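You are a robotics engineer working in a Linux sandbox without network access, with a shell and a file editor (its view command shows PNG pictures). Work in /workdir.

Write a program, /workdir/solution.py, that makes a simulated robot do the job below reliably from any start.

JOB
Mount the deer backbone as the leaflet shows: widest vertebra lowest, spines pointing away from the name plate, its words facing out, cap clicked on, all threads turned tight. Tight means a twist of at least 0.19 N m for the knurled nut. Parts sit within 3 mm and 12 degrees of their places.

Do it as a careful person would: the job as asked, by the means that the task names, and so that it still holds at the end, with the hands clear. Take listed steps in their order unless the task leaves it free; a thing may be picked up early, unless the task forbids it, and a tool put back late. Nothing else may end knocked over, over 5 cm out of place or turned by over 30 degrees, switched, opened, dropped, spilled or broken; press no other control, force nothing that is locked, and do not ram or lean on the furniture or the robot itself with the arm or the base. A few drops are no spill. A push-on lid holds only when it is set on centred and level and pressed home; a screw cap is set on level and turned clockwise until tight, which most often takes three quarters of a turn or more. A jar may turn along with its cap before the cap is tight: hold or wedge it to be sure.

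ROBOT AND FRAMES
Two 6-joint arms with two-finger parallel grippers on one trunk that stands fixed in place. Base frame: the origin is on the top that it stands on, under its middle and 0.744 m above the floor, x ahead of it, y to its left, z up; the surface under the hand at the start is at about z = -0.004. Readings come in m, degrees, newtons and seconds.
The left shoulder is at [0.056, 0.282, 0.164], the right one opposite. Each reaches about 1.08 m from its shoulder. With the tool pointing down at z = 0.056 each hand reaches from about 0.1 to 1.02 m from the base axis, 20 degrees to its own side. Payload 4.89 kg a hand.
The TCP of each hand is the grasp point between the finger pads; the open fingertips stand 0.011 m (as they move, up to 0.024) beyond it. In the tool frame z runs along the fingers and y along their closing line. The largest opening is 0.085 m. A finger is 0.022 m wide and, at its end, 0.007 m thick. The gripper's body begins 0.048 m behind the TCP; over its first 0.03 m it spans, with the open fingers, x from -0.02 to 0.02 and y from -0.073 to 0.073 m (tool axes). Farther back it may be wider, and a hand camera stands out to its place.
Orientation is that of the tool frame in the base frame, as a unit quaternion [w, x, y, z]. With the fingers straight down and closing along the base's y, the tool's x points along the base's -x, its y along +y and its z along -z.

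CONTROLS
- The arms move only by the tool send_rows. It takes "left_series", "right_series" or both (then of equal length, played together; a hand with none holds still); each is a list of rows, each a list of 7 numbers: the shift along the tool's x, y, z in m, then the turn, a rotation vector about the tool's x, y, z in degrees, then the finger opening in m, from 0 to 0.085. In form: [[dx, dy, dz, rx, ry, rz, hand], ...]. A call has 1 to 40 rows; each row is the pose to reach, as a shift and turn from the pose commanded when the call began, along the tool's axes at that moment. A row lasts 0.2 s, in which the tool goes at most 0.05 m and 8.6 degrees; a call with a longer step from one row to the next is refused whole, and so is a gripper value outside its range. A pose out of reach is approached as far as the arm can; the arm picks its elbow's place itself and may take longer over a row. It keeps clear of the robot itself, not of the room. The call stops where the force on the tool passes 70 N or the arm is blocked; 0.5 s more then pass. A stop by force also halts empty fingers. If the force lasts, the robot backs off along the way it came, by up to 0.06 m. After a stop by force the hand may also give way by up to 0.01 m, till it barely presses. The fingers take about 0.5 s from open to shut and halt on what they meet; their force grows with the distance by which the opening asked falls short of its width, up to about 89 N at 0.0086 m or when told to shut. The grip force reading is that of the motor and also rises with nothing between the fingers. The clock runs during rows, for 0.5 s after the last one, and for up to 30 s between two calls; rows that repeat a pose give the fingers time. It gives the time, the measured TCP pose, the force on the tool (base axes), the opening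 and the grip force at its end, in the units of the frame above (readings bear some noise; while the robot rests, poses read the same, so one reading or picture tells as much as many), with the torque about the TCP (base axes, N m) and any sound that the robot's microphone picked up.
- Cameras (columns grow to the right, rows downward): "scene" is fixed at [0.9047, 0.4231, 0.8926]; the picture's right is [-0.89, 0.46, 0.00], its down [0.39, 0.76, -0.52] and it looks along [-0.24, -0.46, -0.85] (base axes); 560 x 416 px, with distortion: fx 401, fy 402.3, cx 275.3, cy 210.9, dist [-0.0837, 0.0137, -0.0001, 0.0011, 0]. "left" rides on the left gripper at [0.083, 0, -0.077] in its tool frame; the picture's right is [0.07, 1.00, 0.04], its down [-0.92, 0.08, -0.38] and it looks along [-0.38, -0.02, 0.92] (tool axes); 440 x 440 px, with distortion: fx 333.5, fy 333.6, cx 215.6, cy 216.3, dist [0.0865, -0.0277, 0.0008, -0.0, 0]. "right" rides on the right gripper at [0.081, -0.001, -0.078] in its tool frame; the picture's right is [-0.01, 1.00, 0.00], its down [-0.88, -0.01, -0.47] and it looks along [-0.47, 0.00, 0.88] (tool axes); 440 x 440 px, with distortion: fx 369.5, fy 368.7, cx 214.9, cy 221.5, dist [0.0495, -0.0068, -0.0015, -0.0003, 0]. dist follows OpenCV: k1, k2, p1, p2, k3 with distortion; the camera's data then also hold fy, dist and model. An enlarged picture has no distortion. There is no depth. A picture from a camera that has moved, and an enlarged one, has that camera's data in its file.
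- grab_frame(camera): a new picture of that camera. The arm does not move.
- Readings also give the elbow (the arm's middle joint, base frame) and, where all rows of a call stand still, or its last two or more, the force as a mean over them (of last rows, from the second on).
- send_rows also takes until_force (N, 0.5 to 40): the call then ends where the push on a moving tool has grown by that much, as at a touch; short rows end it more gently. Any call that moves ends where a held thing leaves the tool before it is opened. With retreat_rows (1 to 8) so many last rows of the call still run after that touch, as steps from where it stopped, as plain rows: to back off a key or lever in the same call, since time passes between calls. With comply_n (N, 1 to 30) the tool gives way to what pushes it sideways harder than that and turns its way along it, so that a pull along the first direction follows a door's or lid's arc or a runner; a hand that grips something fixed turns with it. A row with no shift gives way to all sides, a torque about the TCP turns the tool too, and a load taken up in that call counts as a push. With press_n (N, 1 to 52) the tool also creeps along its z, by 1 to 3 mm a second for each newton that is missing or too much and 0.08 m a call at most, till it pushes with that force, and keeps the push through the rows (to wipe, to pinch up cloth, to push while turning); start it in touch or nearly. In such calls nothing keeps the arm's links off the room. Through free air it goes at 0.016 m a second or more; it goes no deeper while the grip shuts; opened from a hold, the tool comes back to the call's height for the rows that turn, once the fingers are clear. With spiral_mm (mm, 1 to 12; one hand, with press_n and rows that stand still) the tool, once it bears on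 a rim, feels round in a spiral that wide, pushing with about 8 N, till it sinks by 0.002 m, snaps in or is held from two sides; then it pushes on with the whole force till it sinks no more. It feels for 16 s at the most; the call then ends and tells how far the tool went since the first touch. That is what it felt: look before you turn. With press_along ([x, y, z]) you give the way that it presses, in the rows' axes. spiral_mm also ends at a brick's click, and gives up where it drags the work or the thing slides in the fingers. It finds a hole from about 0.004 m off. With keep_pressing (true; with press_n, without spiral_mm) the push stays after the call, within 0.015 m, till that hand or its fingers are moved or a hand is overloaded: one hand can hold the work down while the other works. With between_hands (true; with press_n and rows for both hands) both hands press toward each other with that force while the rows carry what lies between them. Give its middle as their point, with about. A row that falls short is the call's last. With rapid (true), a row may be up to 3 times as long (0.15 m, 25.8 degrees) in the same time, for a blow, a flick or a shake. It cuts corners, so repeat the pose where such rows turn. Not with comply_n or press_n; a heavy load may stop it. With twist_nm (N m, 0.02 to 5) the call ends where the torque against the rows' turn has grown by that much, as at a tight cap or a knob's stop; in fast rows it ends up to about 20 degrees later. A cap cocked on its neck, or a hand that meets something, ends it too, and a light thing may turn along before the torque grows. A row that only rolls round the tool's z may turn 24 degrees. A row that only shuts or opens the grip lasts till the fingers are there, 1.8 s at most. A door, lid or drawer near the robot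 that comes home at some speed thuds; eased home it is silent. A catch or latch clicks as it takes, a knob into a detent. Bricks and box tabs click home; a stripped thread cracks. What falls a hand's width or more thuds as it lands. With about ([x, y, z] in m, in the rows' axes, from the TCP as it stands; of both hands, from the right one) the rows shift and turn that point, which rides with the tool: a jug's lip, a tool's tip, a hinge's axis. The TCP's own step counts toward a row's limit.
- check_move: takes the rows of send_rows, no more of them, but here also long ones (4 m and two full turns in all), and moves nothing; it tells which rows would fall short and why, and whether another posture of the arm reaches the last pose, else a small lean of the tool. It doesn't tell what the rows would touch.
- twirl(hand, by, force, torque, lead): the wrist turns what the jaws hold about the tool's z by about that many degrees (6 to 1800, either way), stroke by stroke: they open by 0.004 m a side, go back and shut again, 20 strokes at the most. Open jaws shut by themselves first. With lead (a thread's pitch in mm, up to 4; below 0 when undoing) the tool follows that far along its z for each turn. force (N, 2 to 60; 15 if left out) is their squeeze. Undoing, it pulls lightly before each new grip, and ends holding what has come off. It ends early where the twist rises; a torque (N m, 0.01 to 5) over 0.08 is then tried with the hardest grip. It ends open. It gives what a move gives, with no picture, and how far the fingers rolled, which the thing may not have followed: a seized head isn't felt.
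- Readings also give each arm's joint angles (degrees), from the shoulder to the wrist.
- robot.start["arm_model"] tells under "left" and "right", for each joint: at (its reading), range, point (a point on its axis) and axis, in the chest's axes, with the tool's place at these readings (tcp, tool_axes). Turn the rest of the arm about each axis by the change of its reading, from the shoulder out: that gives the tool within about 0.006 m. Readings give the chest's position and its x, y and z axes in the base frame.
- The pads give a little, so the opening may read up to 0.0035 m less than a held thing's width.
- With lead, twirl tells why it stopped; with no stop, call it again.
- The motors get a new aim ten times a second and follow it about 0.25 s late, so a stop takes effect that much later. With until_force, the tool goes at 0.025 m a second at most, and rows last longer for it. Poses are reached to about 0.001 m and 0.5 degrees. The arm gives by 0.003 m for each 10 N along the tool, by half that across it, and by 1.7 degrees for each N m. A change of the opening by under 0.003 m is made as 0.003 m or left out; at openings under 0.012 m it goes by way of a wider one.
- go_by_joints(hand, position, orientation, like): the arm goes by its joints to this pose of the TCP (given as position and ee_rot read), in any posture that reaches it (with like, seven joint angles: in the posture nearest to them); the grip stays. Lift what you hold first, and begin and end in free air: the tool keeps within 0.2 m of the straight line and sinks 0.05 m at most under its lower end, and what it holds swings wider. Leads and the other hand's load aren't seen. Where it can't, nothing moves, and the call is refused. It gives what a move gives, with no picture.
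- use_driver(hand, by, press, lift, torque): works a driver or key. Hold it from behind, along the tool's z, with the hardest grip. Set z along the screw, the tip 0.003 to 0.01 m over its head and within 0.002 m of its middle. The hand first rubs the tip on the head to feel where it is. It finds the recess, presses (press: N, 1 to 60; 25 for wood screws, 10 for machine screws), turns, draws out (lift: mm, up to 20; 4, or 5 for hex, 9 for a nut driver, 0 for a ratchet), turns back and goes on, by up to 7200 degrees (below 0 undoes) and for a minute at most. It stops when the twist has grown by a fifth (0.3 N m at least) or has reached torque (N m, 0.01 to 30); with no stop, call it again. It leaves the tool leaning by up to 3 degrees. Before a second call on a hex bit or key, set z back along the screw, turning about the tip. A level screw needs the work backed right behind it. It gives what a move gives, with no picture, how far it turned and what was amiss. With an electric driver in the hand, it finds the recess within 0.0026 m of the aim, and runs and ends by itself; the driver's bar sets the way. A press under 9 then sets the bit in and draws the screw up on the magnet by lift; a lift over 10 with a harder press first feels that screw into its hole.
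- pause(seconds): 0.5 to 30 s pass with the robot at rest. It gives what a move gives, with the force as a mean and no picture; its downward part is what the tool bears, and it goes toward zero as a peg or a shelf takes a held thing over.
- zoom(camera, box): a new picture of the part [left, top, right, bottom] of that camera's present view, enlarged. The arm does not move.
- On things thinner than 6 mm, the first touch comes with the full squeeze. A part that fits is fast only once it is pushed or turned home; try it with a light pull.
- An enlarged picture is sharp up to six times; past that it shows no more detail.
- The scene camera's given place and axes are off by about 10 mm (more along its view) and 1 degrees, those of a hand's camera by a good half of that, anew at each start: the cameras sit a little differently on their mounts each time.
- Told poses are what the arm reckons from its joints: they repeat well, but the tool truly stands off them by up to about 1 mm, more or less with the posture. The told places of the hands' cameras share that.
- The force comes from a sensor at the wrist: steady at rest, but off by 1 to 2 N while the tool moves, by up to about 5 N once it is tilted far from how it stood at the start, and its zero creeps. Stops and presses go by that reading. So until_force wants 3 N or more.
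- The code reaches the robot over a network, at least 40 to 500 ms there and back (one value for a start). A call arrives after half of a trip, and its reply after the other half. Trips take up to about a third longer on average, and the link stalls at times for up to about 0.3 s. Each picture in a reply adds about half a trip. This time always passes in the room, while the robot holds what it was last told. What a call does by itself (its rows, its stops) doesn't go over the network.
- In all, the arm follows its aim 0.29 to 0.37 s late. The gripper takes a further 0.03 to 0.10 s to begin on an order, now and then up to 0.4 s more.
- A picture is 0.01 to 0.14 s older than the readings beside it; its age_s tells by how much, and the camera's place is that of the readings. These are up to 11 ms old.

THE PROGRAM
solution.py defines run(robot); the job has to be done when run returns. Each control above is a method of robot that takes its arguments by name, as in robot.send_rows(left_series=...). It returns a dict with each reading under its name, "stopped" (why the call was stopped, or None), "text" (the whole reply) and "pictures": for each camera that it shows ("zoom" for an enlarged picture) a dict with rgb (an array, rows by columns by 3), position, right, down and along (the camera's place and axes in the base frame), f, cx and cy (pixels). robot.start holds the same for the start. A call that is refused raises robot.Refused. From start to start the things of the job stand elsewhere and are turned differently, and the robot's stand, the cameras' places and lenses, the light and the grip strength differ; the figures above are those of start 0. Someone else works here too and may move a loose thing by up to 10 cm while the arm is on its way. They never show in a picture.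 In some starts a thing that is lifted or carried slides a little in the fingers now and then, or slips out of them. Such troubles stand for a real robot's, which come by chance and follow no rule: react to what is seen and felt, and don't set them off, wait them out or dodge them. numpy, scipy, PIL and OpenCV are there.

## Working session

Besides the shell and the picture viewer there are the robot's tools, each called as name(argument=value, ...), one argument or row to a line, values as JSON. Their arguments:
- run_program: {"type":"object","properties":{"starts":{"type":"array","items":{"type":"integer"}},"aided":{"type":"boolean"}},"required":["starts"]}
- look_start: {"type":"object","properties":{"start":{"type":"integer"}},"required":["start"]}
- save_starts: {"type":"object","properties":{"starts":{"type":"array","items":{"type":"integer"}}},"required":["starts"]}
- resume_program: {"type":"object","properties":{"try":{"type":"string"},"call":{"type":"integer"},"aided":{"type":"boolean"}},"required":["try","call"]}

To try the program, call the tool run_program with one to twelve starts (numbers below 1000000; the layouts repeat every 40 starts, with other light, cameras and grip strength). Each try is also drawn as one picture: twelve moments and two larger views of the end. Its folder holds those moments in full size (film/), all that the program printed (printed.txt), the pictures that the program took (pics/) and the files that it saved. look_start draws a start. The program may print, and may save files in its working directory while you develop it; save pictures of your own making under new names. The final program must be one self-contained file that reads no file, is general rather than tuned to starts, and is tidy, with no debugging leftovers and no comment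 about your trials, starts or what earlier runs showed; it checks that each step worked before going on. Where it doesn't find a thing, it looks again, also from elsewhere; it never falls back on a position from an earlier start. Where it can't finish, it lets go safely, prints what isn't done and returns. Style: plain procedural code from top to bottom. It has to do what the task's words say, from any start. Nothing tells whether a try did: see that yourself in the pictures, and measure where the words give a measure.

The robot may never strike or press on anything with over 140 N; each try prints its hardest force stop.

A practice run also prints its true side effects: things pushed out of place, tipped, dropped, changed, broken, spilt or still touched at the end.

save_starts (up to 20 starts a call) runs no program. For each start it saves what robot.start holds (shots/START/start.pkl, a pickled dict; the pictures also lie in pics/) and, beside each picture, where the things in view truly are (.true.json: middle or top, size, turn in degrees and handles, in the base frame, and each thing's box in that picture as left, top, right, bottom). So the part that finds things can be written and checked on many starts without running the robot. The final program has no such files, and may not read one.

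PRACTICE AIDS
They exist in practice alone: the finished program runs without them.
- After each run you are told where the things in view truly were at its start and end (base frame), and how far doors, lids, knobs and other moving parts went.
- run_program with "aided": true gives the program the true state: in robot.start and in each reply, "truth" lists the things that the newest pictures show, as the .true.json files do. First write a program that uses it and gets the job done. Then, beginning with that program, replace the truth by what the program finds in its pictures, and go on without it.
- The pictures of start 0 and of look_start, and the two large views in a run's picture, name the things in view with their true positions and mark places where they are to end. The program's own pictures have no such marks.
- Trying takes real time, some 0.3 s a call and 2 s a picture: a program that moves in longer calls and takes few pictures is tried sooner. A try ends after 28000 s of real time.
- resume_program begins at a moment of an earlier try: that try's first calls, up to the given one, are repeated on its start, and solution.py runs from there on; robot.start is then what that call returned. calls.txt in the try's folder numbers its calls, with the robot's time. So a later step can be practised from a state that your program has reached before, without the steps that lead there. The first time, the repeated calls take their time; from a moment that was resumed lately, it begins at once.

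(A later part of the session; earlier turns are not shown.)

```bash
cd /workdir && cat src/i_leaflet.py && cat src/g_survey.py
```

```text
# ---------------------------------------------------------------- the leaflet, which may stand in an arm's way

MOST_LEGS = 4  # of the leaflet's way, each with a grip of its own


def leaflet_path(*stations):
    """The leaflet's poses from where it stands through these stations."""
    path = [things['leaflet']['pose']]
    for start, goal in itertools.pairwise((path[0], *stations)):
        swing = wrap(heading(goal[:3, 0]) - heading(start[:3, 0]))
        count = 2 + int(max(apart(start, goal)[0] / 0.025, abs(swing) / 6))
        path += [on_table(start[:3, 3] * (1 - s) + goal[:3, 3] * s, heading(start[:3, 0]) + swing * s) for s in np.linspace(0, 1, count)[1:]]
    return path


def by_board(pose, gap):
    """The leaflet's pose, set along the board's rear edge at this distance from it."""
    board = things['board']
    x, y, z = (inverse(board['pose']) @ pose)[:3, 3]
    return board['pose'] @ upright([x, np.sign(y) * (size(board)[1] / 2 + gap), z], 180 * (y < 0))


def leaflet_room(pose, cloud, overlap=0.0):
    """How far the leaflet, with the foot plate behind it, keeps from everything, and from the board less this overlap."""
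    rooms = [box_distance(carry(inverse(place), cloud[:, :3]), np.array([[[-0.21, 0, 0], [0.21, depth, 0]]])) - cloud[:, 3]
             for place, depth in ((pose, 0.193), (pose @ turn(EX, 60), 0.302))]
    return min(np.min(rooms), board_gap(pose) + overlap)


def leaflet_grips(path):
    """Ways to take the leaflet along the path by its top edge: hand, grasp, the tool's poses and the room taken."""
    rest = obstacles('leaflet')
    sheets = [cloud_of(things['leaflet'], pose) for pose in path]
    scenes, sweep = [np.vstack([rest, sheet]) for sheet in sheets], np.vstack([rest, *sheets])
    holds = sorted(itertools.product((0, 0.06, -0.06, 0.12, -0.12, 0.18, -0.18), (0, 20, -20, 40, -40, 55)),
                   key=lambda hold: abs(hold[0]) + abs(hold[1]) / 400)
    for room, (x, tilt), hand, azimuth in itertools.product((0.012, 0.004), holds, HANDS, (0, 180)):
        grasp = shift(x, 0.15, 0.263) @ turn(EX, -30) @ hand_down((0, 0, 0), azimuth, tilt) @ shift(z=0.004)
        poses = [pose @ grasp for pose in path] + [pose @ grasp @ shift(z=-0.05) for pose in (path[0], path[-1])]
        if any(hand == earlier and np.abs(tried - poses[0]).max() < 0.04 for earlier, tried in things['leaflet']['failed']):
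            continue
        if all(clearance(hand, pose, 0.04, scene) > room for pose, scene in zip(poses, scenes + [scenes[0], scenes[-1]])):
            if any(waiting_places(OTHER[hand], poses, sweep, 0.04)):
                yield hand, grasp, poses, sweep


def legs_of(path, most):
    """The path in at most so many legs, each as long as one grip serves; empty if that cannot be done."""
    if any(leaflet_grips(path)):
        return [path]
    if most == 1:
        return []
    last = bisect.bisect(range(2, len(path)), False, key=lambda count: not any(leaflet_grips(path[:count])))
    rest = legs_of(path[last:], most - 1) if last else []
    return rest and [path[:last + 1]] + rest


def leaflet_route(goal, most):
    """The legs of a free way to the goal: straight or, in several legs, along the board's edge. Empty if there is none."""
    start, cloud = things['leaflet']['pose'], obstacles('leaflet')
    paths = [leaflet_path(goal)] + [leaflet_path(by_board(start, gap), by_board(goal, gap), goal)
                                    for gap in (0.027, 0.018, 0.009) if most > 1]
    overlap = max((0.012 - board_gap(pose) for pose in (start, goal) if is_on_board(pose)), default=0.0)
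    least = min(0.01, leaflet_room(start, cloud, overlap), leaflet_room(goal, cloud, overlap)) - 2 * MM
    paths = [path for path in paths if all(leaflet_room(pose, cloud, overlap) > least for pose in path)]
    return next(filter(None, (legs_of(path, count) for count in sorted({1, most}) for path in paths)), [])


def measure_leaflet():
    """Look at the leaflet's two lower corners."""
    leaflet, views = things['leaflet'], []
    for x in (-0.15, 0.15):
        point, front = carry(leaflet['pose'], [x, 0.03, 0.05]), heading(-leaflet['pose'][:3, 1])
        for hand in sorted(HANDS, key=lambda hand: hand not in state['stand_z']):
            state['gap'][hand] = WIDE_OPEN
            view = look(hand, point, None, 0.55, (15, 30, 42), front + np.arange(-80, 81, 20))
            if view:
                views.append(view)
                break
    pose = find_leaflet(views, leaflet['pose']) if views else None
    if pose is None:
        raise Trouble('the leaflet is not where it was')
    leaflet['pose'] = pose


def slide_leaflet(path):
    """Take the leaflet along the path by its top edge; over the board, high enough to clear a part."""
    for hand, grasp, poses, sweep in leaflet_grips(path):
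        state['gap'][hand] = 0.04
        if go(hand, poses[0] @ shift(z=-0.05), poses, sweep):
            break
        things['leaflet']['failed'].append((hand, poses[0]))
    else:
        raise Trouble('there is no free way to the leaflet')
    try:
        if slide(hand, poses[0], 0.005, until_force=4)['stopped']:
            raise Trouble('the fingers met something on their way to the leaflet')
        set_gap(hand, 0.0)
        lift = shift(z=0.03 if any(map(is_on_board, path)) else 3 * MM)
        way = [state['aim'][hand]] + [lift @ pose @ grasp for pose in path]
        if not play(hand, [pose for a, b in itertools.pairwise(way) for pose in between(hand, a, b, 0.013)])['stopped']:
            slide(hand, path[-1] @ grasp, 0.003, until_force=10)
        things['leaflet']['pose'] = levelled(tool(hand) @ inverse(grasp))
    finally:
        set_gap(hand, 0.04)
        slide(hand, state['aim'][hand] @ shift(z=-0.05), 0.02)
        measure_leaflet()


def move_leaflet(goal):
    """Slide the leaflet to the goal, leg by leg."""
    for most in range(MOST_LEGS + 2, 0, -1):
        legs = leaflet_route(goal, most)
        if not legs:
            raise Trouble('there is no free way for the leaflet')
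        slide_leaflet(legs[0])
        if len(legs) == 1:
            break


def leaflet_refuge(plan, most_legs):
    """A place behind the board where the leaflet is out of this plan's way and hinders the rest least; else None."""
    leaflet, board, cloud = things['leaflet'], things['board']['pose'], obstacles('leaflet')
    later = [mounting_plan(part, part['pose'], {}) for part in placed() if part['name'] in PARTS and not part['mounted']]
    yaw, options = heading(leaflet['home'][:3, 0]), []
    yaws = yaw, yaw + wrap(2 * (heading(board[:3, 0]) - yaw)) / 2
    for x, y, yaw in itertools.product(np.arange(-0.2 if most_legs == 1 else -0.44, 0.29, 0.04), np.arange(-0.07, 0.025, 0.01), yaws):
        pose = upright(carry(upright(leaflet['home'][:3, 3], yaws[1]), [x, y, 0]), yaw)
        room = leaflet_room(pose, cloud)
        if room > 6 * MM and not hinders(pose, plan['hand'], plan['poses']):
            nearby = [pose @ shift(*offset) for offset in ring(0.015, 0, 4)]
            hindrance = [np.mean([hinders(near, each['hand'], each['poses']) for near in nearby]) for each in [plan] + later if each]
            if hindrance[0] < 0.6:
                options.append((3 * hindrance[0] + sum(hindrance) + 2 * (room < 0.012) + apart(pose, leaflet['pose'])[0], pose))
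    options.sort(key=lambda option: option[0])
    return next((pose for _, pose in options[:None if most_legs == 1 else 5] if leaflet_route(pose, most_legs)), None)


def uncover_board():
    """Take the leaflet off the board, if there is a way."""
    for most_legs in (1, MOST_LEGS):
        refuge = leaflet_refuge({'hand': HANDS[0], 'poses': []}, most_legs)
        if refuge is not None:
            return move_leaflet(refuge)


# ---------------------------------------------------------------- getting to know the place

STACK = [name for number in range(1, 7) for name in (f'vertebra {number}', f'cork disc {number}')][:-1] + ['nut']
PARTS = STACK + ['cap', 'name plate']


def wake_up(robot):
    start = robot.start
    state.clear()
    state.update(robot=robot, read={key: value for key, value in start.items() if key.startswith(HANDS)},
                 board_z=0.005, scale=1.0, load=dict.fromkeys(HANDS), lens={}, mount={}, correction={}, stand_z={},
                 heard='', misses=[], faint=[])
    state['shoulder'] = {hand: np.add(start['chest position'], start['arm_model'][hand]['point'][0]) for hand in HANDS}
    state['aim'] = {hand: tool(hand) for hand in HANDS}
    state['gap'] = dict.fromkeys(HANDS, WIDE_OPEN)
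    for hand in HANDS:
        state['lens'][hand] = start['pictures'].get(hand) or call('grab_frame', camera=hand)['pictures'][hand]
        state['mount'][hand] = inverse(tool(hand)) @ told_camera(state['lens'][hand])
        state['correction'][hand] = np.eye(4)
    things.clear()
    for name in PARTS + ['stand', 'holder', 'board', 'leaflet']:
        add_thing(name)


def add_thing(name):
    word = name.split()[0]
    things[name] = {'name': name, 'kind': {'vertebra': 'bone', 'cork': 'disc', 'name': 'plate'}.get(word, word),
                    'rank': len(things) // 2, 'pose': None, 'mounted': False, 'seen_by': [], 'failed': [], 'movable': ['leaflet']}
    return things[name]


def lose(thing, last=None):
    """Forget where a thing is, but for its last pose, which tells where to look first."""
    if last is not None or thing['pose'] is not None:
        thing['last'] = thing['pose'] if last is None else last
    for other in things.values():
        if other is thing or other['mounted'] and thing['kind'] == 'stand':
            other['pose'] = None


def note(found, faint=False):
    """Give the places of what was recognised to the things that fit, unless something else is known to be there."""
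    news, found = False, [entry for entry in found if entry[0] > RECOGNISED[entry[1]['kind']] - 0.1 * faint]
    for _, model, pose in sorted(found, key=lambda entry: 0.15 * (entry[1]['kind'] in ROUND) - entry[0]):
        kind, point = model['kind'], centre(model, pose)
        there = {other['kind'] for other in placed('leaflet') if not other['mounted']
                 and cloud_distance(cloud_of(other, other['pose'])[:, [0, 1, 3, 3]], balls([point * [1, 1, 0]], 0)) < 0.009}
        fitting = [thing for thing in things.values() if thing['kind'] == kind and not thing['mounted']
                   and (thing['rank'] == model['rank'] if kind == 'bone' else thing['pose'] is None)]
        if fitting and there <= {'stand', 'pedestal', {'plate': 'holder', 'holder': 'plate'}.get(kind)}:
            put(fitting[0], pose)
            news = True
            if kind == 'disc' and 'pedestal' not in there:
                add_thing(f'pedestal {len(things)}')['pose'] = upright(pose[:3, 3])
    return news


def put(thing, pose):
    """Note a thing's pose. The stand takes along what is on it; a round thing that leans is rolled till its x is level."""
    if thing['kind'] == 'stand':
        for part, place in riders(pose):
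            part['pose'] = place
    elif thing['kind'] in ROUND and 1 < lean(pose[:3, 2]) < 179:
        level = unit(cross(EZ, pose[:3, 2]))
        pose = frame(np.column_stack([level, cross(pose[:3, 2], level), pose[:3, 2]]), pose[:3, 3])
    thing['pose'] = pose


def riders(stand_pose):
    """The mounted parts, with their poses."""
    return [(part, stand_pose @ seat(part)) for part in things.values() if part['mounted']]


def seat(part):
    """Where a part belongs, in the stand's frame."""
    if part['kind'] == 'plate':
        return shift(0, SLOT_Y * state['scale'], SLOT_FLOOR * state['scale'])
    if part['kind'] == 'cap':
        return shift(z=(ROD_TOP - CAP_LOOSE) * state['scale'])
    return shift(z=COLLAR_TOP * state['scale'] + sum(size(things[name])[2] for name in STACK[:STACK.index(part['name'])]))


def rod_tip():
    return carry(things['stand']['pose'], [0, 0, ROD_TOP * state['scale']])


def joints(hand):
    return state['read'][hand + '_joint angles']


def unfold_wrist(hand):
    """An arm may start with its wrist folded back. Raise it, and turn it by its joints to the posture of arm_links."""
    rise = max(0, 0.4 - tool(hand)[2, 3])
    play(hand, [shift(z=z) @ state['aim'][hand] for z in np.linspace(0, rise, 8)])
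    for swing, height in itertools.product((-joints(hand)[0], 0, 25), (0.4, 0.5, 0.3)):
        place = waiting_pose(hand, swing, height)
        try:
            call('go_by_joints', hand=hand, position=place[:3, 3].tolist(), like=[-swing, -15, 0, 70, 55, 90, 0],
                 orientation=np.roll(Rotation.from_matrix(place[:3, :3]).as_quat(), 1).tolist())
        except Trouble as trouble:
            print('Trying again:', trouble)
        state['aim'][hand] = tool(hand)
        if joints(hand)[5] > 0:
            return
    raise Trouble(f'the {hand} wrist stays folded back')


def overview():
    """Find the board and the leaflet from high above, with the upper arms drawn back."""
    views = []
    for swerve in (15, -15, 45):
        for hand in sorted(HANDS, key=lambda hand: joints(hand)[5] < 0):
            if joints(hand)[5] < 0:
                unfold_wrist(hand)
            place = waiting_pose(hand, -joints(hand)[0], 0.4)[:3, 3] + 0.07 * EX
            slide(hand, hand_down(place, SIDE[hand] * (90 - swerve)))
            views.append(take(hand))
        things['board']['pose'] = find_board(views)
        if things['board']['pose'] is not None:
            things['leaflet']['pose'] = find_leaflet(views)
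        if things['leaflet']['pose'] is not None:
            return views
    raise Trouble('the board and the leaflet were not both found')


def count_near(record, point):
    """How often, near this point, a close look missed what was expected ('misses') or a faint match had to do ('faint')."""
    return sum(np.linalg.norm(point - place) < 0.05 for place in state[record])


def scan(view, point, wanted):
    """Enlarge what strikes the eye in this view near the point, and note what it turns out to be. Gives all matches.

    Where a closer look has not borne out an earlier find, it takes a clearer match.
    """
    stand, bearers = things['stand'], [{'plate': 'holder', 'disc': 'pedestal'}.get(thing['kind']) for thing in wanted]
    tried, matched, fruitless = [], [], 0
    while fruitless < 6 and any(thing['pose'] is None for thing in wanted):
        pixels = spots(view, unexplained(view, [thing['name'] for thing in placed() if thing['kind'] in bearers]))
        fresh = [spot for spot in on_level(view, pixels, state['board_z'] + 0.015)
                 if np.linalg.norm(spot - point) < 0.3 and all(np.linalg.norm(spot - other) > 0.012 for other in tried)]
        if not fresh:
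            break
        kinds, radius, spot = ['bone', 'disc', 'nut', 'cap', 'plate', 'holder'], 0.075, fresh[0]
        if stand['pose'] is None:
            kinds, radius, spot = ['stand'], 0.11, max(fresh[:30], key=lambda spot: matches(
                stand, resting_poses(stand, view, project(view, spot)), view, 0.03, 2 * MM)[0][0])
        close, doubt = take(view['hand'], spot, radius), min(0.04 * count_near('misses', spot), 0.12)
        found = [(score - doubt, model, pose) for score, model, pose in recognise(kinds, close, project(close, spot))]
        fruitless += not note(found)
        tried.append(spot)
        matched += found
    return matched


def lookouts(wanted):
    """Where to look for these things: point, distance, slants and azimuths of the camera.

    The name plate stands on its edge, so it is known only from the side of its words.
    """
    board, plate, holder = things['board']['pose'], things['name plate'], things['holder']
    thirds = sorted((carry(board, [x, 0, 0]) for x in (0, -0.28, 0.28)), key=lambda point: -point[1])
    lasts = [np.r_[thing['last'][:2, 3], state['board_z']] for thing in wanted if 'last' in thing]
    swerves = np.arange(-30, 31, 15)
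    if wanted[-1] is plate and 'last' in plate:
        yield lasts[-1], 0.42, (28, 20), heading(-plate['last'][:3, 1]) + 1.5 * swerves
    for point in lasts + (thirds[1:2] if things['stand']['pose'] is None else []) + thirds:
        yield point, 0.48, (0, 15, 30), range(0, 360, 20)
    for side in (-90, 90):
        if plate['pose'] is None and holder['pose'] is not None:
            yield centre(holder), 0.42, (28, 20), heading(holder['pose'][:3, 0]) + side + 1.5 * swerves
    for point, azimuth in itertools.product(lasts + thirds, (180, 90, 270, 0)):
        yield point, 0.42, (28, 18), azimuth + swerves


def look_for(*names):
    """Look for these things, from ever new places, till all are found; at last, the best faint match will do. Gives the views."""
    wanted, views, matched = [things[name] for name in names], [], []
    for point, *lookout in lookouts(wanted):
        if all(thing['pose'] is not None for thing in wanted):
            break
        for hand in sorted(HANDS, key=lambda hand: (state['load'][hand] is None, hand not in state['stand_z'])):
            if state['load'][hand] is None:
                state['gap'][hand] = WIDE_OPEN
            view = look(hand, point, None, *lookout, most_hidden=0.25) or look(hand, point, None, *lookout)
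            if view:
                views.append(view)
                matched += scan(view, point, wanted)
                break
    for thing in [thing for thing in wanted if thing['pose'] is None]:
        note([match for match in matched if shape_of(match[1]) is shape_of(thing)], faint=True)
        thing['missing'] = thing['pose'] is None
        if not thing['missing']:
            state['faint'].append(centre(thing))
    return views


def search(name):
    views = look_for(name)
    if things[name]['pose'] is None:
        raise Trouble(f'the {name} was not found')
    return views


def calibrate(hand):
    """Look at the stand from all round. That tells where the hand's camera truly sits and, the first time, the scale."""
    stand, first = things['stand'], not state['stand_z']
    tip, foot, before = rod_tip(), stand['pose'][:3, 3] + 0.02 * EZ, (state['correction'][hand], state['scale'])

    def adjust(views, reach):
        pose, support = fit(stand, stand['pose'], views, (0.01, 0.01, 0.01, 0, 0, 2), reach, riders(stand['pose']), [hand], 0.02 * first)
        put(stand, pose)
        return np.median(support)

    state['gap'][hand] = WIDE_OPEN
    wide, close, support = [], [], 0.0
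    for roll, tilts in ((-125, (0, -18, 18)), (-35, (-20, 20, 0)), (55, (0, 18, -18)), (145, (20, -20, 0))):
        azimuth = heading(rolled_pose(hand, tip + 0.05 * EZ, -EZ, roll)[:3, 0])
        if travel(hand, [viewpoint(hand, eye_at(tip, 0.16, 21 - 0.6 * tilt, azimuth + swerve), azimuth + swerve, tilt)
                         for tilt in tilts for swerve in (0, -20, 20, -40, 40)], 0.015):
            wide += [take(hand), take(hand, foot, 0.09)]
            close.append(take(hand, tip - 0.015 * EZ, 0.03))
    if len(close) >= 3:
        adjust(wide, 0.02)
        adjust(wide, 0.004)
        for azimuth in (60, 180, 300):
            close += filter(None, [look(hand, foot, 0.1, 0.3, (35, 25), range(azimuth - 45, azimuth + 46, 15))])
        adjust(wide + close, 0.006)
        support = adjust(wide + close, 0.0)
    if support < SEEN:
        state['correction'][hand], state['scale'] = before
        lose(stand)
        raise Trouble('the stand could not be measured')
    state['stand_z'][hand] = stand['pose'][2, 3]
    if first:
        state['board_z'] = things['board']['pose'][2, 3] = stand['pose'][2, 3]


def survey():
    """Find everything. The discs next to the stand are to be used first, while the stack is still low."""
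    views = overview()
    for hand in HANDS * 2:
        try:
            views += search('stand')
            calibrate(hand)
            break
        except Trouble as trouble:
            print('Trying again:', trouble)
    else:
        raise Trouble('the stand could not be measured')
    refit_board([view for view in views if view['hand'] == hand])
    views = [view for view in views + look_for(*PARTS) if view['hand'] == hand]
    refit_board(views)
    pose = find_leaflet(views, things['leaflet']['pose'])
    pose = things['leaflet']['pose'] if pose is None else pose
    things['leaflet'].update(pose=pose, home=levelled(pose))
    discs = [thing for thing in placed() if thing['kind'] == 'disc']
    for disc, pose in zip(discs, sorted((disc['pose'] for disc in discs), key=lambda pose: apart(pose, things['stand']['pose'])[0])):
        disc['pose'] = pose
    state['surveyed'] = True


def refit_board(views):
    """Measure the board anew, in views of a calibrated camera."""
    board, views = things['board'], [green_patch(view) for view in views]
    fits = {reach: fit(board, board['pose'], views, (reach, reach, 0, 0, 0, min(100 * reach, 2)), reach) for reach in (0.004, 0.015, 0.05)}
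    pose, support = fits[max(fits, key=lambda reach: fits[reach][1].mean() - reach)]
    if support.max() > 0.4:
        board['pose'] = pose
```

```bash
cd /workdir && cat src/j_work.py
```

```text
# ---------------------------------------------------------------- picking up and setting down

SQUEEZE = 5 * MM


def is_holding(hand):
    return opening(hand) > state['gap'][hand] + 1.5 * MM


def view_radius(part):
    return max(size(part)) / 2 + 0.02


def look_closely(hand, part, azimuth):
    """Find the part anew from above, after a miss from elsewhere. Find the board's edge too, if it lies near."""
    point, radius = centre(part), view_radius(part) + 0.005
    state['gap'][hand] = WIDE_OPEN
    if part['kind'] == 'plate' and lean(part['pose'][:3, 2]) < 45:
        front = heading(-part['pose'][:3, 1]) + np.array([0, -15, 15, -30, 30, -45, 45, -55, 55])
        options = [(0.25, (30,), front[:3]), (0.25, (30, 22), front[:7]), (0.42, (30, 22), front[:7]), (0.42, (35,), front)]
    else:
        slants = (30, 20) if part['kind'] == 'nut' and is_upside_down(part, part['pose']) else (0, 15, 30)
        options = [(0.23, slants[:1], (azimuth,)), (0.23, slants), (0.42,), (0.2, (40, 52))]
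    first = count_near('misses', point) % len(options)
    views = (look(hand, point, radius, *option, most_hidden=share)
             for share in (0.15, 0.35, 1.0) for option in options[first:] + options[:first])
    view = next(filter(None, views), None)
    if view is None:
        raise Trouble(f"the hand cannot get over the {part['name']}")
    if beyond('board', point) > -0.02:
        refit_board([take(hand)])
    score, pose = best_fit(part, [part['pose']], view, 0.008, 1)
    lose(part)
    found = [(score + 0.08 * is_upside_down(part, pose), part, pose)] + recognise([part['kind']], view, project(view, point))
    note(found, faint=count_near('faint', point) > 0)
    if part['pose'] is None:
        state['misses'].append(point)
        raise Trouble(f"the {part['name']} is not where it was")
    part['seen_by'].append(hand)
    return view


def measure_hold(hand, part, guess):
    """The part's pose in the tool's frame, from a picture of it between the fingers; None if it isn't seen there."""
    radius = max(size(part)[0 if part['kind'] == 'plate' else 1:]) / 2 + 0.013
    view = take(hand, centre(part, tool(hand) @ guess), radius)
    view['told'] = inverse(view['tool']) @ view['told']
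    pose, support = fit(part, guess, [view], (3 * MM, 1 * MM, 2 * MM, 6, 8, 6), 0.007)
    pose, support = fit(part, pose, [view], (3 * MM, 1 * MM, 2 * MM, 6, 8, 6))
    if support[0] < 0.3:
        return None
    if part['name'] in STACK and np.degrees(np.linalg.norm(pose[:3, 2] - guess[:3, 2])) < 2:
        level = shift(*(centre(part, pose) - centre(part, guess))) @ guess
        pose, support = fit(part, level, [view], (2 * MM, 1 * MM, 1 * MM, 0, 0, 6))
    return pose


def pick_up(hand, part, grasp, top_view):
    """Take the part and lift it. Gives its pose in the tool's frame."""
    state['gap'][hand] = grasp['gap']
    travel_to(hand, above(part['pose'] @ grasp['pose'], 0.06))
    pose, support = either_way_up(part, [top_view, take(hand, centre(part), view_radius(part))])
    if support[1] < 0.4:
        lose(part)
        raise Trouble(f"the {part['name']} is not where it was")
    if apart(pose, part['pose'])[1] > 90:
        put(part, pose)
        raise Trouble(f"the {part['name']} lies the other way up")
    part['pose'], goal = pose, pose @ grasp['pose']
    if clearance(hand, goal, grasp['gap'], obstacles(part['name'])) < 0.3 * MM or floor_room(part, pose, grasp, MM) < 0.1 * MM:
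        raise Trouble(f"there is no room for the fingers round the {part['name']}")
    pinpoint(hand, above(goal, 0.035))
    slide(hand, above(goal, 5 * MM), 0.004, until_force=4)['stopped'] or slide(hand, goal, 0.0015, until_force=4)
    if apart(tool(hand), goal)[0] > 3 * MM:
        raise Trouble(f"the fingers met something on their way to the {part['name']}")
    if is_flat_plate(part, pose):
        set_gap(hand, grasp['width'] + 5 * MM)
        lower(hand, goal)
    expected = inverse(tool(hand)) @ pose
    held = measure_hold(hand, part, expected)
    if held is None or np.linalg.norm(centre(part, held) - centre(part, expected)) > 4 * MM:
        raise Trouble(f"the {part['name']} has moved")
    set_gap(hand, grasp['width'] - SQUEEZE)
    if not is_holding(hand) or opening(hand) > grasp['width'] + 3 * MM:
        raise Trouble(f"the fingers did not close on the {part['name']} properly")
    x, _, z = centre(part, held)
    held = shift(*([x, centre(part, inverse(grasp['pose']))[1], z] - centre(part, expected))) @ expected
    points = cloud_of(part, held)[:, :3]
    state['load'][hand] = np.array([points.min(0), points.max(0)])
    lose(part)
    if slide(hand, above(goal, 0.06), 0.015)['stopped'] or not is_holding(hand):
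        raise Trouble(f"the {part['name']} did not come along")
    return held


def let_go(hand, gap, rise):
    set_gap(hand, gap)
    state['load'][hand] = None
    slide(hand, above(state['aim'][hand], rise), 0.02)


def lower(hand, goal):
    """Go down to the goal and a little past it, or till the load touches."""
    if not slide(hand, shift(z=5 * MM) @ goal, 0.004, until_force=4)['stopped']:
        slide(hand, shift(z=-12 * MM) @ goal, 0.6 * MM, until_force=3)


def set_down(hand, part, grasp, held, rest):
    travel_to(hand, shift(z=0.04) @ rest @ inverse(held))
    seen = measure_hold(hand, part, held)
    lower(hand, rest @ inverse(held if seen is None else seen))
    put(part, rest)
    let_go(hand, grasp['gap'], 0.06)


def set_aside(hand, part, grasp):
    """Put down a part that could not be mounted: in a free place if one can be reached, else right below the hand."""
    try:
        search('stand')
        cloud, places = obstacles(), free_rests(part, tool(hand)[:3, 3], ATTITUDES[part['kind']][0])
        goals = [shift(z=0.05) @ rest @ grasp['pose'] for rests in places for rest in rests
                 if strain(hand, picking_poses(rest, grasp), grasp['gap'], cloud) < 3]
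        travel(hand, sorted(goals, key=lambda goal: effort(hand, goal)))
    finally:
        lose(part, tool(hand) @ inverse(grasp['pose']))
        if is_holding(hand):
            lower(hand, shift(z=state['board_z'] + 0.025 - tool(hand)[2, 3]) @ state['aim'][hand])
        let_go(hand, grasp['gap'], 0.06)


# ---------------------------------------------------------------- mounting

def measure_stand(hand, point, radius, others=()):
    """Fit the stand to pictures of its slate and of the place that matters now, which has the last word."""
    stand, others = things['stand'], riders(things['stand']['pose']) + list(others)
    pose = upright([*stand['pose'][:2, 3], state['stand_z'][hand]], heading(stand['pose'][:3, 0]))
    views = [take(hand, point, radius), take(hand, pose[:3, 3] + 0.02 * EZ, 0.1)]
    pose, support = fit(stand, pose, views, (5 * MM, 5 * MM, 0.4 * MM, 0, 0, 4), 0.01, others)
    if support.max() < 0.25:
        lose(stand)
        raise Trouble('the stand is not where it was')
    pose, support = fit(stand, pose, views[:1], (1 * MM, 1 * MM, 0.3 * MM, 0, 0, 0.3), 0.0, others)
    put(stand, pose)


def measure_nut(hand, others=()):
    """Place the stand by the nut on its rod. Gives how far the nut is above its seat."""
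    nut, stand, below = things['nut'], things['stand'], (things[STACK[-2]], things[STACK[-2]]['pose'])
    view = take(hand, rod_tip() - 0.012 * EZ, 0.032)
    pose, support = fit(nut, nut['pose'], [view], (2 * MM, 2 * MM, 2 * MM, 0, 0, 0), 0.008, [(stand, stand['pose']), below, *others])
    if support[0] < 0.22:
        lose(stand)
        raise Trouble('the stand is not where it was')
    offset = pose[:3, 3] - nut['pose'][:3, 3]
    put(stand, shift(*offset[:2]) @ stand['pose'])
    return offset[2]


def line_up(hand, part, held, spin):
    """Measure the part in the hand and its goal. Gives the tool's pose at the entry, and the part's in the tool."""
    travel_to(hand, spying(part, things['stand']['pose'] @ entry(part) @ turn(EZ, spin) @ inverse(held)))
    held, rise = measure_hold(hand, part, held), 0.0
    if held is None:
        raise Trouble(f"the {part['name']} does not sit right between the fingers")
    in_hand = [(part, tool(hand) @ held)]
    if part['kind'] == 'cap':
        rise = measure_nut(hand, in_hand)
    elif part['kind'] == 'plate':
        measure_stand(hand, (things['stand']['pose'] @ entry(part))[:3, 3], 0.05, in_hand)
    else:
        measure_stand(hand, rod_tip() - 0.015 * EZ, 0.025, in_hand)
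    return shift(z=rise) @ things['stand']['pose'] @ entry(part) @ turn(EZ, spin) @ inverse(held), held


def feel_down(hand, goal, way, enough, step, push, radius):
    """Go this way down from the goal. Where the load catches too soon, back off and try again a little to the side.

    Tells whether it got deep enough.
    """
    for x, y, _ in [(0, 0, 0), *ring(radius, 0, 7)[[0, 3, 6, 2, 5, 1, 4]]]:
        if x or y:
            slide(hand, shift(x, y, tool(hand)[2, 3] - goal[2, 3] + 2.5 * MM) @ goal)
        slide(hand, shift(x, y, -way) @ goal, step, until_force=push)
        if goal[2, 3] - tool(hand)[2, 3] > enough:
            return True
    return False


def thread(hand, part, grasp, held, goal, radius):
    """Take the part down from its entry and open the fingers. Tells whether it is off the hand."""
    kind, way = part['kind'], way_down(part, inverse(held))
    slide(hand, shift(z=0.012) @ goal, 0.015)
    pinpoint(hand, shift(z=2.5 * MM) @ goal, 0.3 * MM)
    if feel_down(hand, goal, 6 * MM, 4 * MM, 0.8 * MM, {'plate': 10, 'nut': 6, 'cap': 6}.get(kind, 3.5), radius):
        if kind in ('bone', 'disc'):
            feel_down(hand, goal, way, PAST_SHOULDER, 2.5 * MM, 6, 0.8 * MM)
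        else:
            slide(hand, shift(z=-way - 2 * MM * (kind != 'nut')) @ goal, way / 9, until_force=6)
    if not is_holding(hand):
        return True
    seen = held if kind == 'cap' else measure_hold(hand, part, held)
    if seen is None or apart(held, seen)[1] > 12:
        return False
    depth = (goal @ held - tool(hand) @ seen)[2, 3]
    if depth < (0.02 if kind == 'bone' else 0.6 * way):
        return False
    set_gap(hand, grasp['gap'])
    if kind == 'bone' and depth < PAST_SHOULDER:
        hanging = measure_hold(hand, part, seen)
        if hanging is not None and apart(hanging, seen)[0] < 5 * MM:
            set_gap(hand, grasp['width'] - SQUEEZE)
            return not is_holding(hand)
    return True


def insert(hand, part, grasp, held, spin):
    """Put the part on the rod or into the slot, feeling for the opening if it doesn't go in at once."""
    for radius in (1.0, 1.3, 2.0, 1.0):
        goal, held = line_up(hand, part, held, spin)
        try:
            if thread(hand, part, grasp, held, goal, radius * MM):
                state['load'][hand], state['gap'][hand] = None, grasp['gap']
                return
        finally:
            slide(hand, shift(z=goal[2, 3] + 0.02 - tool(hand)[2, 3]) @ state['aim'][hand], 0.004 if is_holding(hand) else 0.02)
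    raise Trouble(f"the {part['name']} would not go on")


def is_seated(hand, part):
    """Whether the part is seen in its place, within its play: from where the hand is or else from some side."""
    stand = things['stand']
    pose = stand['pose'] @ seat(part) @ shift(z=NUT_THREAD * (part['kind'] == 'nut'))
    others = [(stand, stand['pose'])] + [rider for rider in riders(stand['pose']) if rider[0] is not part]
    point, radius, front = centre(part, pose), view_radius(part), heading(-pose[:3, 1])
    sides = (look(hand, point, radius, 0.25, (50, 35), front + side + np.arange(-45, 46, 15)) for side in (0, 120, 240))
    for view in filter(None, itertools.chain([take(hand, point, radius)], sides)):
        for yaw in (0, 4, -4, 8, -8):
            found, support = fit(part, pose @ turn(EZ, yaw), [view], (0.7 * MM, 0.7 * MM, 3 * MM, 1, 1, 4), 0.004, others)
            if support[0] > 0.42 and apart(found, pose)[0] < 3 * MM:
                return True
    return False


def clear_way(part, plan):
    """Move the leaflet out of the plan's way. If that fails, the part's next plans have to do with it where it stands."""
    part['movable'].clear()
    refuge = leaflet_refuge(plan, part['most_legs'])
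    if refuge is not None:
        move_leaflet(refuge)
        part['movable'].append('leaflet')


def find_work(part):
    """Find the stand and the part. A part that was nowhere to be seen may lie under a corner of the leaflet."""
    search('stand')
    if part.get('missing') and is_on_board(things['leaflet']['pose']):
        uncover_board()
    search(part['name'])


def try_mounting(part):
    """One try at a part. It may only get as far as a better place on the board."""
    find_work(part)
    plan = make_plan(part)
    hand = plan['hand'] if plan else min(state['stand_z'], key=lambda hand: -SIDE[hand] * centre(part)[1])
    if plan and hinders(things['leaflet']['pose'], hand, plan['poses']):
        return clear_way(part, plan)
    if hand not in state['stand_z']:
        calibrate(hand)
    view = look_closely(hand, part, heading(plan['poses'][0][:3, 0]) if plan else 0)
    plan = make_plan(part)
    if plan is None:
        raise Trouble(f"no hand can take the {part['name']} where it lies")
    hand, grasp = plan['hand'], plan['grasp']
    if hand not in part['seen_by'] or hinders(things['leaflet']['pose'], hand, plan['poses']):
        return
    try:
        held = pick_up(hand, part, grasp, view)
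        if 'rest' in plan:
            return set_down(hand, part, grasp, held, plan['rest'])
        insert(hand, part, grasp, held, plan['spin'])
    except Trouble:
        part['failed'].append((hand, grasp['pose']))
        if state['load'][hand] is not None and is_holding(hand):
            set_aside(hand, part, grasp)
        else:
            if state['load'][hand] is not None:
                lose(part, tool(hand) @ inverse(grasp['pose']))
            let_go(hand, grasp['gap'], 0.06)
        raise
    if not is_seated(hand, part):
        lose(part, things['stand']['pose'] @ seat(part))
        raise Trouble(f"the {part['name']} is not seen in its place")
    part['mounted'], part['pose'] = True, things['stand']['pose'] @ seat(part)


def persist(step, record, key, tries):
    """Repeat a step till it has noted under this key that it worked. Tells whether it did."""
    for _ in range(tries):
        try:
            step()
        except Trouble as trouble:
            print('Trouble:', trouble)
        if record.get(key):
            return True
    return False


# ---------------------------------------------------------------- tightening the nut and clicking the cap on

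# For each try at the nut: the twist to reach, in N m (0.19 is asked for), and the push as a share of the grip.
TIGHTENINGS = ((0.27, 0.33), (0.25, 0.5), (0.23, 0.22), (0.21, 0.33), (0.2, 0.15))
STROKE = 2 * (ROLL_LIMIT - 7)
STAND_OFF = shift(z=-0.05)


def over_rod(hand, z, roll):
    return rolled_pose(hand, np.r_[rod_tip()[:2], z], -EZ, roll)


def nearest_hands():
    return sorted(state['stand_z'], key=lambda hand: np.linalg.norm(tool(hand)[:3, 3] - rod_tip()))


def hover_over_rod(hands, height, roll):
    """Bring the first of these hands that can work there over the rod, and measure the stand. Gives that hand."""
    for hand in hands:
        state['gap'][hand] = WIDE_OPEN
        if not hinders(things['leaflet']['pose'], hand, [over_rod(hand, rod_tip()[2], 0)]) and travel(
                hand, [over_rod(hand, rod_tip()[2] + height, roll)]):
            measure_stand(hand, rod_tip() - 0.015 * EZ, 0.025)
            return hand
    raise Trouble('no hand can get over the rod')


def steadying_poses(hand):
    """Where this hand's shut fingers can bear on a corner of the slate while the other turns the nut; the roomiest first."""
    other, cloud, options = OTHER[hand], obstacles('stand'), []
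    sweep = np.vstack([arm_cloud(other, over_rod(other, rod_tip()[2] + height, roll))
                       for height in (0, 0.05) for roll in range(-160, 161, 40)])
    corners = carry(things['stand']['pose'], state['scale'] * rectangle(0.115, 0.076, SLATE_TOP))
    for corner, azimuth, tilt in itertools.product(corners, range(0, 360, 15), (-28, -36, 45, 55)):
        pose = hand_down(corner, azimuth, tilt) @ shift(0.011 * np.sign(tilt), 0, -fingertip(0))
        poses = pose, pose @ STAND_OFF
        room = min(clearance(hand, each, 0.0, cloud) for each in poses)
        if room > 7 * MM and (leeway := min(cloud_distance(arm_cloud(hand, each), sweep) for each in poses)) > 0.025:
            options.append((3 * min(room, 0.014) + min(leeway, 0.05), pose))
    return [pose for _, pose in sorted(options, key=lambda option: -option[0])]


def steady_stand(hand, poses):
    """Hold the stand down in the first of these poses that the hand can get to. Gives that pose; None if there is none."""
    set_gap(hand, 0.0)
    for pose in poses[:8]:
        if withdraw(hand, [pose @ STAND_OFF], PACES[:1]):
            lower(hand, pose)
            if apart(tool(hand), pose)[0] < 5 * MM:
                play(hand, [state['aim'][hand]] * 8, press_n=18, press_along=(-pose[2, :3]).tolist(), keep_pressing=True)
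                state['aim'][hand] = shift(z=-5 * MM) @ tool(hand)  # the arm gives so much under the push
                return pose
            slide(hand, pose @ STAND_OFF, 0.01)
    return None


def twist(hand):
    return state['read'][hand + '_ft_torque'][2]


def has_clicked():
    return 'click' in state['heard'] or 'snap' in state['heard']


def bear_down(hand, newtons, free_force, way):
    """Press down till the hand pushes so hard, has sunk this way or hears a click."""
    floor, clicked = tool(hand)[2, 3] - way, has_clicked()
    for _ in range(60):
        missing = newtons - (force(hand)[2] - free_force)
        if missing < 1 or tool(hand)[2, 3] < floor or has_clicked() != clicked:
            break
        aim = shift(z=-np.clip(GIVE * missing, 0.8 * MM, 2 * MM)) @ state['aim'][hand]
        if slide(hand, aim)['stopped']:
            break
        state['aim'][hand] = aim


def nut_level():
    """The height of the TCP while the fingers hold the nut on its seat."""
    nut = things['nut']
    return things['stand']['pose'][2, 3] + seat(nut)[2, 3] + 6 * MM + fingertip(size(nut)[0])


def reach_nut(hand, pose, height):
    pinpoint(hand, shift(z=height) @ pose)
    if slide(hand, pose, 0.004, until_force=4)['stopped']:
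        raise Trouble('the fingers met something on their way to the nut')


def spin_nut(hand, start, width):
    """Turn the nut down, stroke by stroke from this pose, till it meets the stack."""
    for _ in range(20):
        pinpoint(hand, start)
        free_twist = twist(hand)
        set_gap(hand, width - SQUEEZE)
        if not is_holding(hand):
            raise Trouble('the nut is not between the fingers')
        if roll_by(hand, STROKE, twist_nm=0.07)['stopped']:
            roll_by(hand, 6)
        seated = twist(hand) - free_twist > 0.055
        set_gap(hand, width + 9 * MM)
        roll_by(hand, wrist_roll(hand, start) - wrist_roll(hand, tool(hand)))
        if seated:
            break


def is_reached(twists, wanted):
    """Single readings scatter: two have to reach the twist wanted, or four come near it."""
    return sorted(twists)[-2] >= wanted or sorted(twists)[-4] >= (wanted + 0.2) / 2


def turn_nut(hand, wanted, share):
    """Spin the nut down, then turn it on while bearing on it. Tells whether it took the twist wanted.

    The push helps to keep the stand put. The pads have to carry it besides the twist, so it is a share of what the grip gives.
    """
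    width, z = size(things['nut'])[0], nut_level()
    start, state['gap'][hand] = over_rod(hand, z, -STROKE / 2), width + 9 * MM
    try:
        reach_nut(hand, start, 0.025)
        spin_nut(hand, start, width)
        free_force, free_twist = force(hand)[2], twist(hand)
        set_gap(hand, 0.0)
        level = state['aim'][hand][2, 3]
        bear_down(hand, share * min(state['read'][hand + '_grip_force'], 55), free_force, 1.5 * MM)
        twists = [0.0] * 4
        while len(twists) < 20 and not is_reached(twists, wanted) and tool(hand)[2, 3] > z - 4 * MM:
            roll_by(hand, 6 if twists[-1] < wanted else 2)
            twists.append(twist(hand) - free_twist)
        roll_by(hand, -1)
        slide(hand, shift(z=level - state['aim'][hand][2, 3]) @ state['aim'][hand], 0.003)
    finally:
        let_go(hand, width + 0.02, 0.045)
    return is_reached(twists, wanted)


def tighten_nut(wanted, share):
    """One hand turns the nut tight. The other, if there is room for it, keeps the stand from turning along."""
    search('stand')
    options = {hand: steadying_poses(OTHER[hand]) for hand in state['stand_z']}
    hand = hover_over_rod(sorted(options, key=lambda hand: -len(options[hand])), 0.045, -STROKE / 2)
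    hold = steady_stand(OTHER[hand], options[hand])
    try:
        measure_stand(hand, rod_tip() - 0.015 * EZ, 0.025)
        reached = turn_nut(hand, wanted, share * (hold is None))
    finally:
        if hold is not None:
            slide(OTHER[hand], shift(z=8 * MM) @ hold, 0.003)
            slide(OTHER[hand], hold @ STAND_OFF, 0.01)
    things['nut']['tight'] = reached and abs(measure_nut(hand)) < 2.5 * MM
    state['heard'] = ''
    lose(things['stand'])


def click_cap():
    """Press the cap home with the palm, the open fingers on either side of the top vertebra.

    The microphone may miss the click, but no push fit withstands the whole push.
    """
    cap = things['cap']
    search('stand')
    hand = hover_over_rod(nearest_hands(), 0.06, 0)
    measure_nut(hand, [(cap, cap['pose'])])
    z, cloud = cap['pose'][2, 3] + size(cap)[2] - PALM, obstacles('cap', 'nut', 'stand')
    goal = max((over_rod(hand, z, roll) for roll in range(-120, 121, 15)), key=lambda pose: clearance(hand, pose, WIDE_OPEN, cloud))
    pinpoint(hand, shift(z=0.085) @ goal)
    free_force = force(hand)[2]
    try:
        if slide(hand, shift(z=8 * MM) @ goal, 0.005, until_force=4)['stopped']:
            raise Trouble('the hand met something on its way to the cap')
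        slide(hand, shift(z=-12 * MM) @ goal, 1.5 * MM, until_force=4)
        bear_down(hand, 55, free_force, 8 * MM)
        bear_down(hand, 15, free_force, 2 * MM)
        pressed = has_clicked() or force(hand)[2] - free_force > 52
    finally:
        slide(hand, shift(z=0.1) @ goal, 0.008)
    cap['clicked'] = pressed and is_seated(hand, cap)


# ---------------------------------------------------------------- the plate's slot, which may face something tall

def slot_strain(plate):
    """How awkward it is, at the least, to set the plate into the slot; infinite where no hand can."""
    cloud = obstacles(plate['name'], *plate['movable'])
    return min(grasp['cost'] + strain(hand, mounting_poses(plate, grasp['pose'], 0), grasp['gap'], cloud)
               for grasp in grasps(plate) if grasp['final'] and grasp['cost'] < 4 for hand in HANDS)


def better_stand(plate):
    """By which offset and how many degrees to move the stand so that a hand can get at its slot."""
    stand, start = things['stand'], things['stand']['pose']
    cloud, brink = obstacles('stand', *PARTS[:-1]), max(-0.05, beyond('board', start[:3, 3]))
    for offset in (np.zeros(3), *ring(0.04, 0, 8)):
        options = []
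        for swing in range(-180, 181, 30):
            path = [shift(*share * offset) @ start @ turn(EZ, share * swing) for share in np.linspace(0, 1, 13)]
            rooms = [cloud_distance(cloud_of(stand, pose), cloud) for pose in path]
            if beyond('board', path[-1][:3, 3]) <= brink and min(rooms) > min(8 * MM, rooms[0] - MM):
                put(stand, path[-1])
                direct = (mounting_plan(plate, plate['pose'], {}) or {'cost': np.inf})['cost']
                options.append((min(direct, slot_strain(plate) + 8) + abs(swing) / 200, swing))
                put(stand, start)
        if options and min(options)[0] < np.inf:
            return offset, min(options)[1]
    raise Trouble('no hand can get at the slot')


def move_stand(offset, swing):
    """Lift the stand a little by its tight nut, shift and turn it, and set it down again."""
    stand, nut, cap = things['stand'], things['nut'], things['cap']
    hand, lift = hover_over_rod(nearest_hands(), 0.06, swing / 2), shift(z=0.01)
    measure_nut(hand, [(cap, cap['pose'])])
    start, state['gap'][hand] = over_rod(hand, nut_level(), swing / 2), size(nut)[0] + 9 * MM
    held, end = inverse(start) @ stand['pose'], shift(*offset) @ start @ turn(EZ, -swing)
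    try:
        reach_nut(hand, start, 0.045)
        set_gap(hand, 0.0)
        way = [state['aim'][hand], lift @ start, lift @ end, end]
        play(hand, [pose for a, b in itertools.pairwise(way) for pose in between(hand, a, b, 0.002, 6)])
    finally:
        pose = tool(hand) @ held
        let_go(hand, size(nut)[0] + 0.02, 0.06)
        lose(stand, upright([*pose[:2, 3], state['board_z']], heading(pose[:3, 0])))


def try_plate(plate):
    """One try at the name plate. It may only get as far as turning the stand."""
    find_work(plate)
    if slot_strain(plate) < np.inf:
        try_mounting(plate)
    else:
        move_stand(*better_stand(plate))


# ---------------------------------------------------------------- the job

def mount(part):
    """Try at a part in several rounds, looking for it anew after each. Tells whether it is on.

    In the first round, the leaflet is moved no farther than one grip serves.
    """
    for most_legs in (1, MOST_LEGS, MOST_LEGS, MOST_LEGS):
        part.update(movable=['leaflet'], most_legs=most_legs)
        if persist(functools.partial(try_plate if part['kind'] == 'plate' else try_mounting, part), part, 'mounted', 5):
            return True
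        if part['pose'] is not None:
            state['misses'].append(centre(part))
            lose(part)
    return False


def is_home(leaflet):
    distance, angle = apart(levelled(leaflet['pose']), leaflet['home'])
    return distance <= 0.02 and angle <= 12


def put_leaflet_back():
    """Slide the leaflet home or, if there is no way, a part of the way."""
    leaflet = things['leaflet']
    measure_leaflet()
    if not is_home(leaflet):
        stops = [leaflet['home'], leaflet['home'] @ shift(y=-0.012)] + leaflet_path(leaflet['home'])[-2:0:-1]
        move_leaflet(next((stop for stop in stops if leaflet_route(stop, MOST_LEGS + 2)), leaflet['home']))
    leaflet['back'] = is_home(leaflet)


def run(robot):
    wake_up(robot)
    nut, cap, leaflet = things['nut'], things['cap'], things['leaflet']
    if persist(survey, state, 'surveyed', 1):
        for part in map(things.get, PARTS):
            if not mount(part):
                break
            if part is nut and not any(persist(functools.partial(tighten_nut, *way), nut, 'tight', 1) for way in TIGHTENINGS):
                break
            if part is cap:
                persist(click_cap, cap, 'clicked', 3)
        persist(put_leaflet_back, leaflet, 'back', 5)
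    persist(stand_back, state, 'clear', 2)
    undone = [f'the {name} is not mounted' for name in PARTS if not things[name]['mounted']]
    undone += [words for done, words in ((nut.get('tight'), 'the nut is not tight'), (cap.get('clicked'), 'the cap has not clicked'),
                                         (leaflet.get('back'), 'the leaflet was not seen back in its place')) if not done]
    print('Not done: ' + '; '.join(undone) if undone else 'The backbone is mounted.')
```

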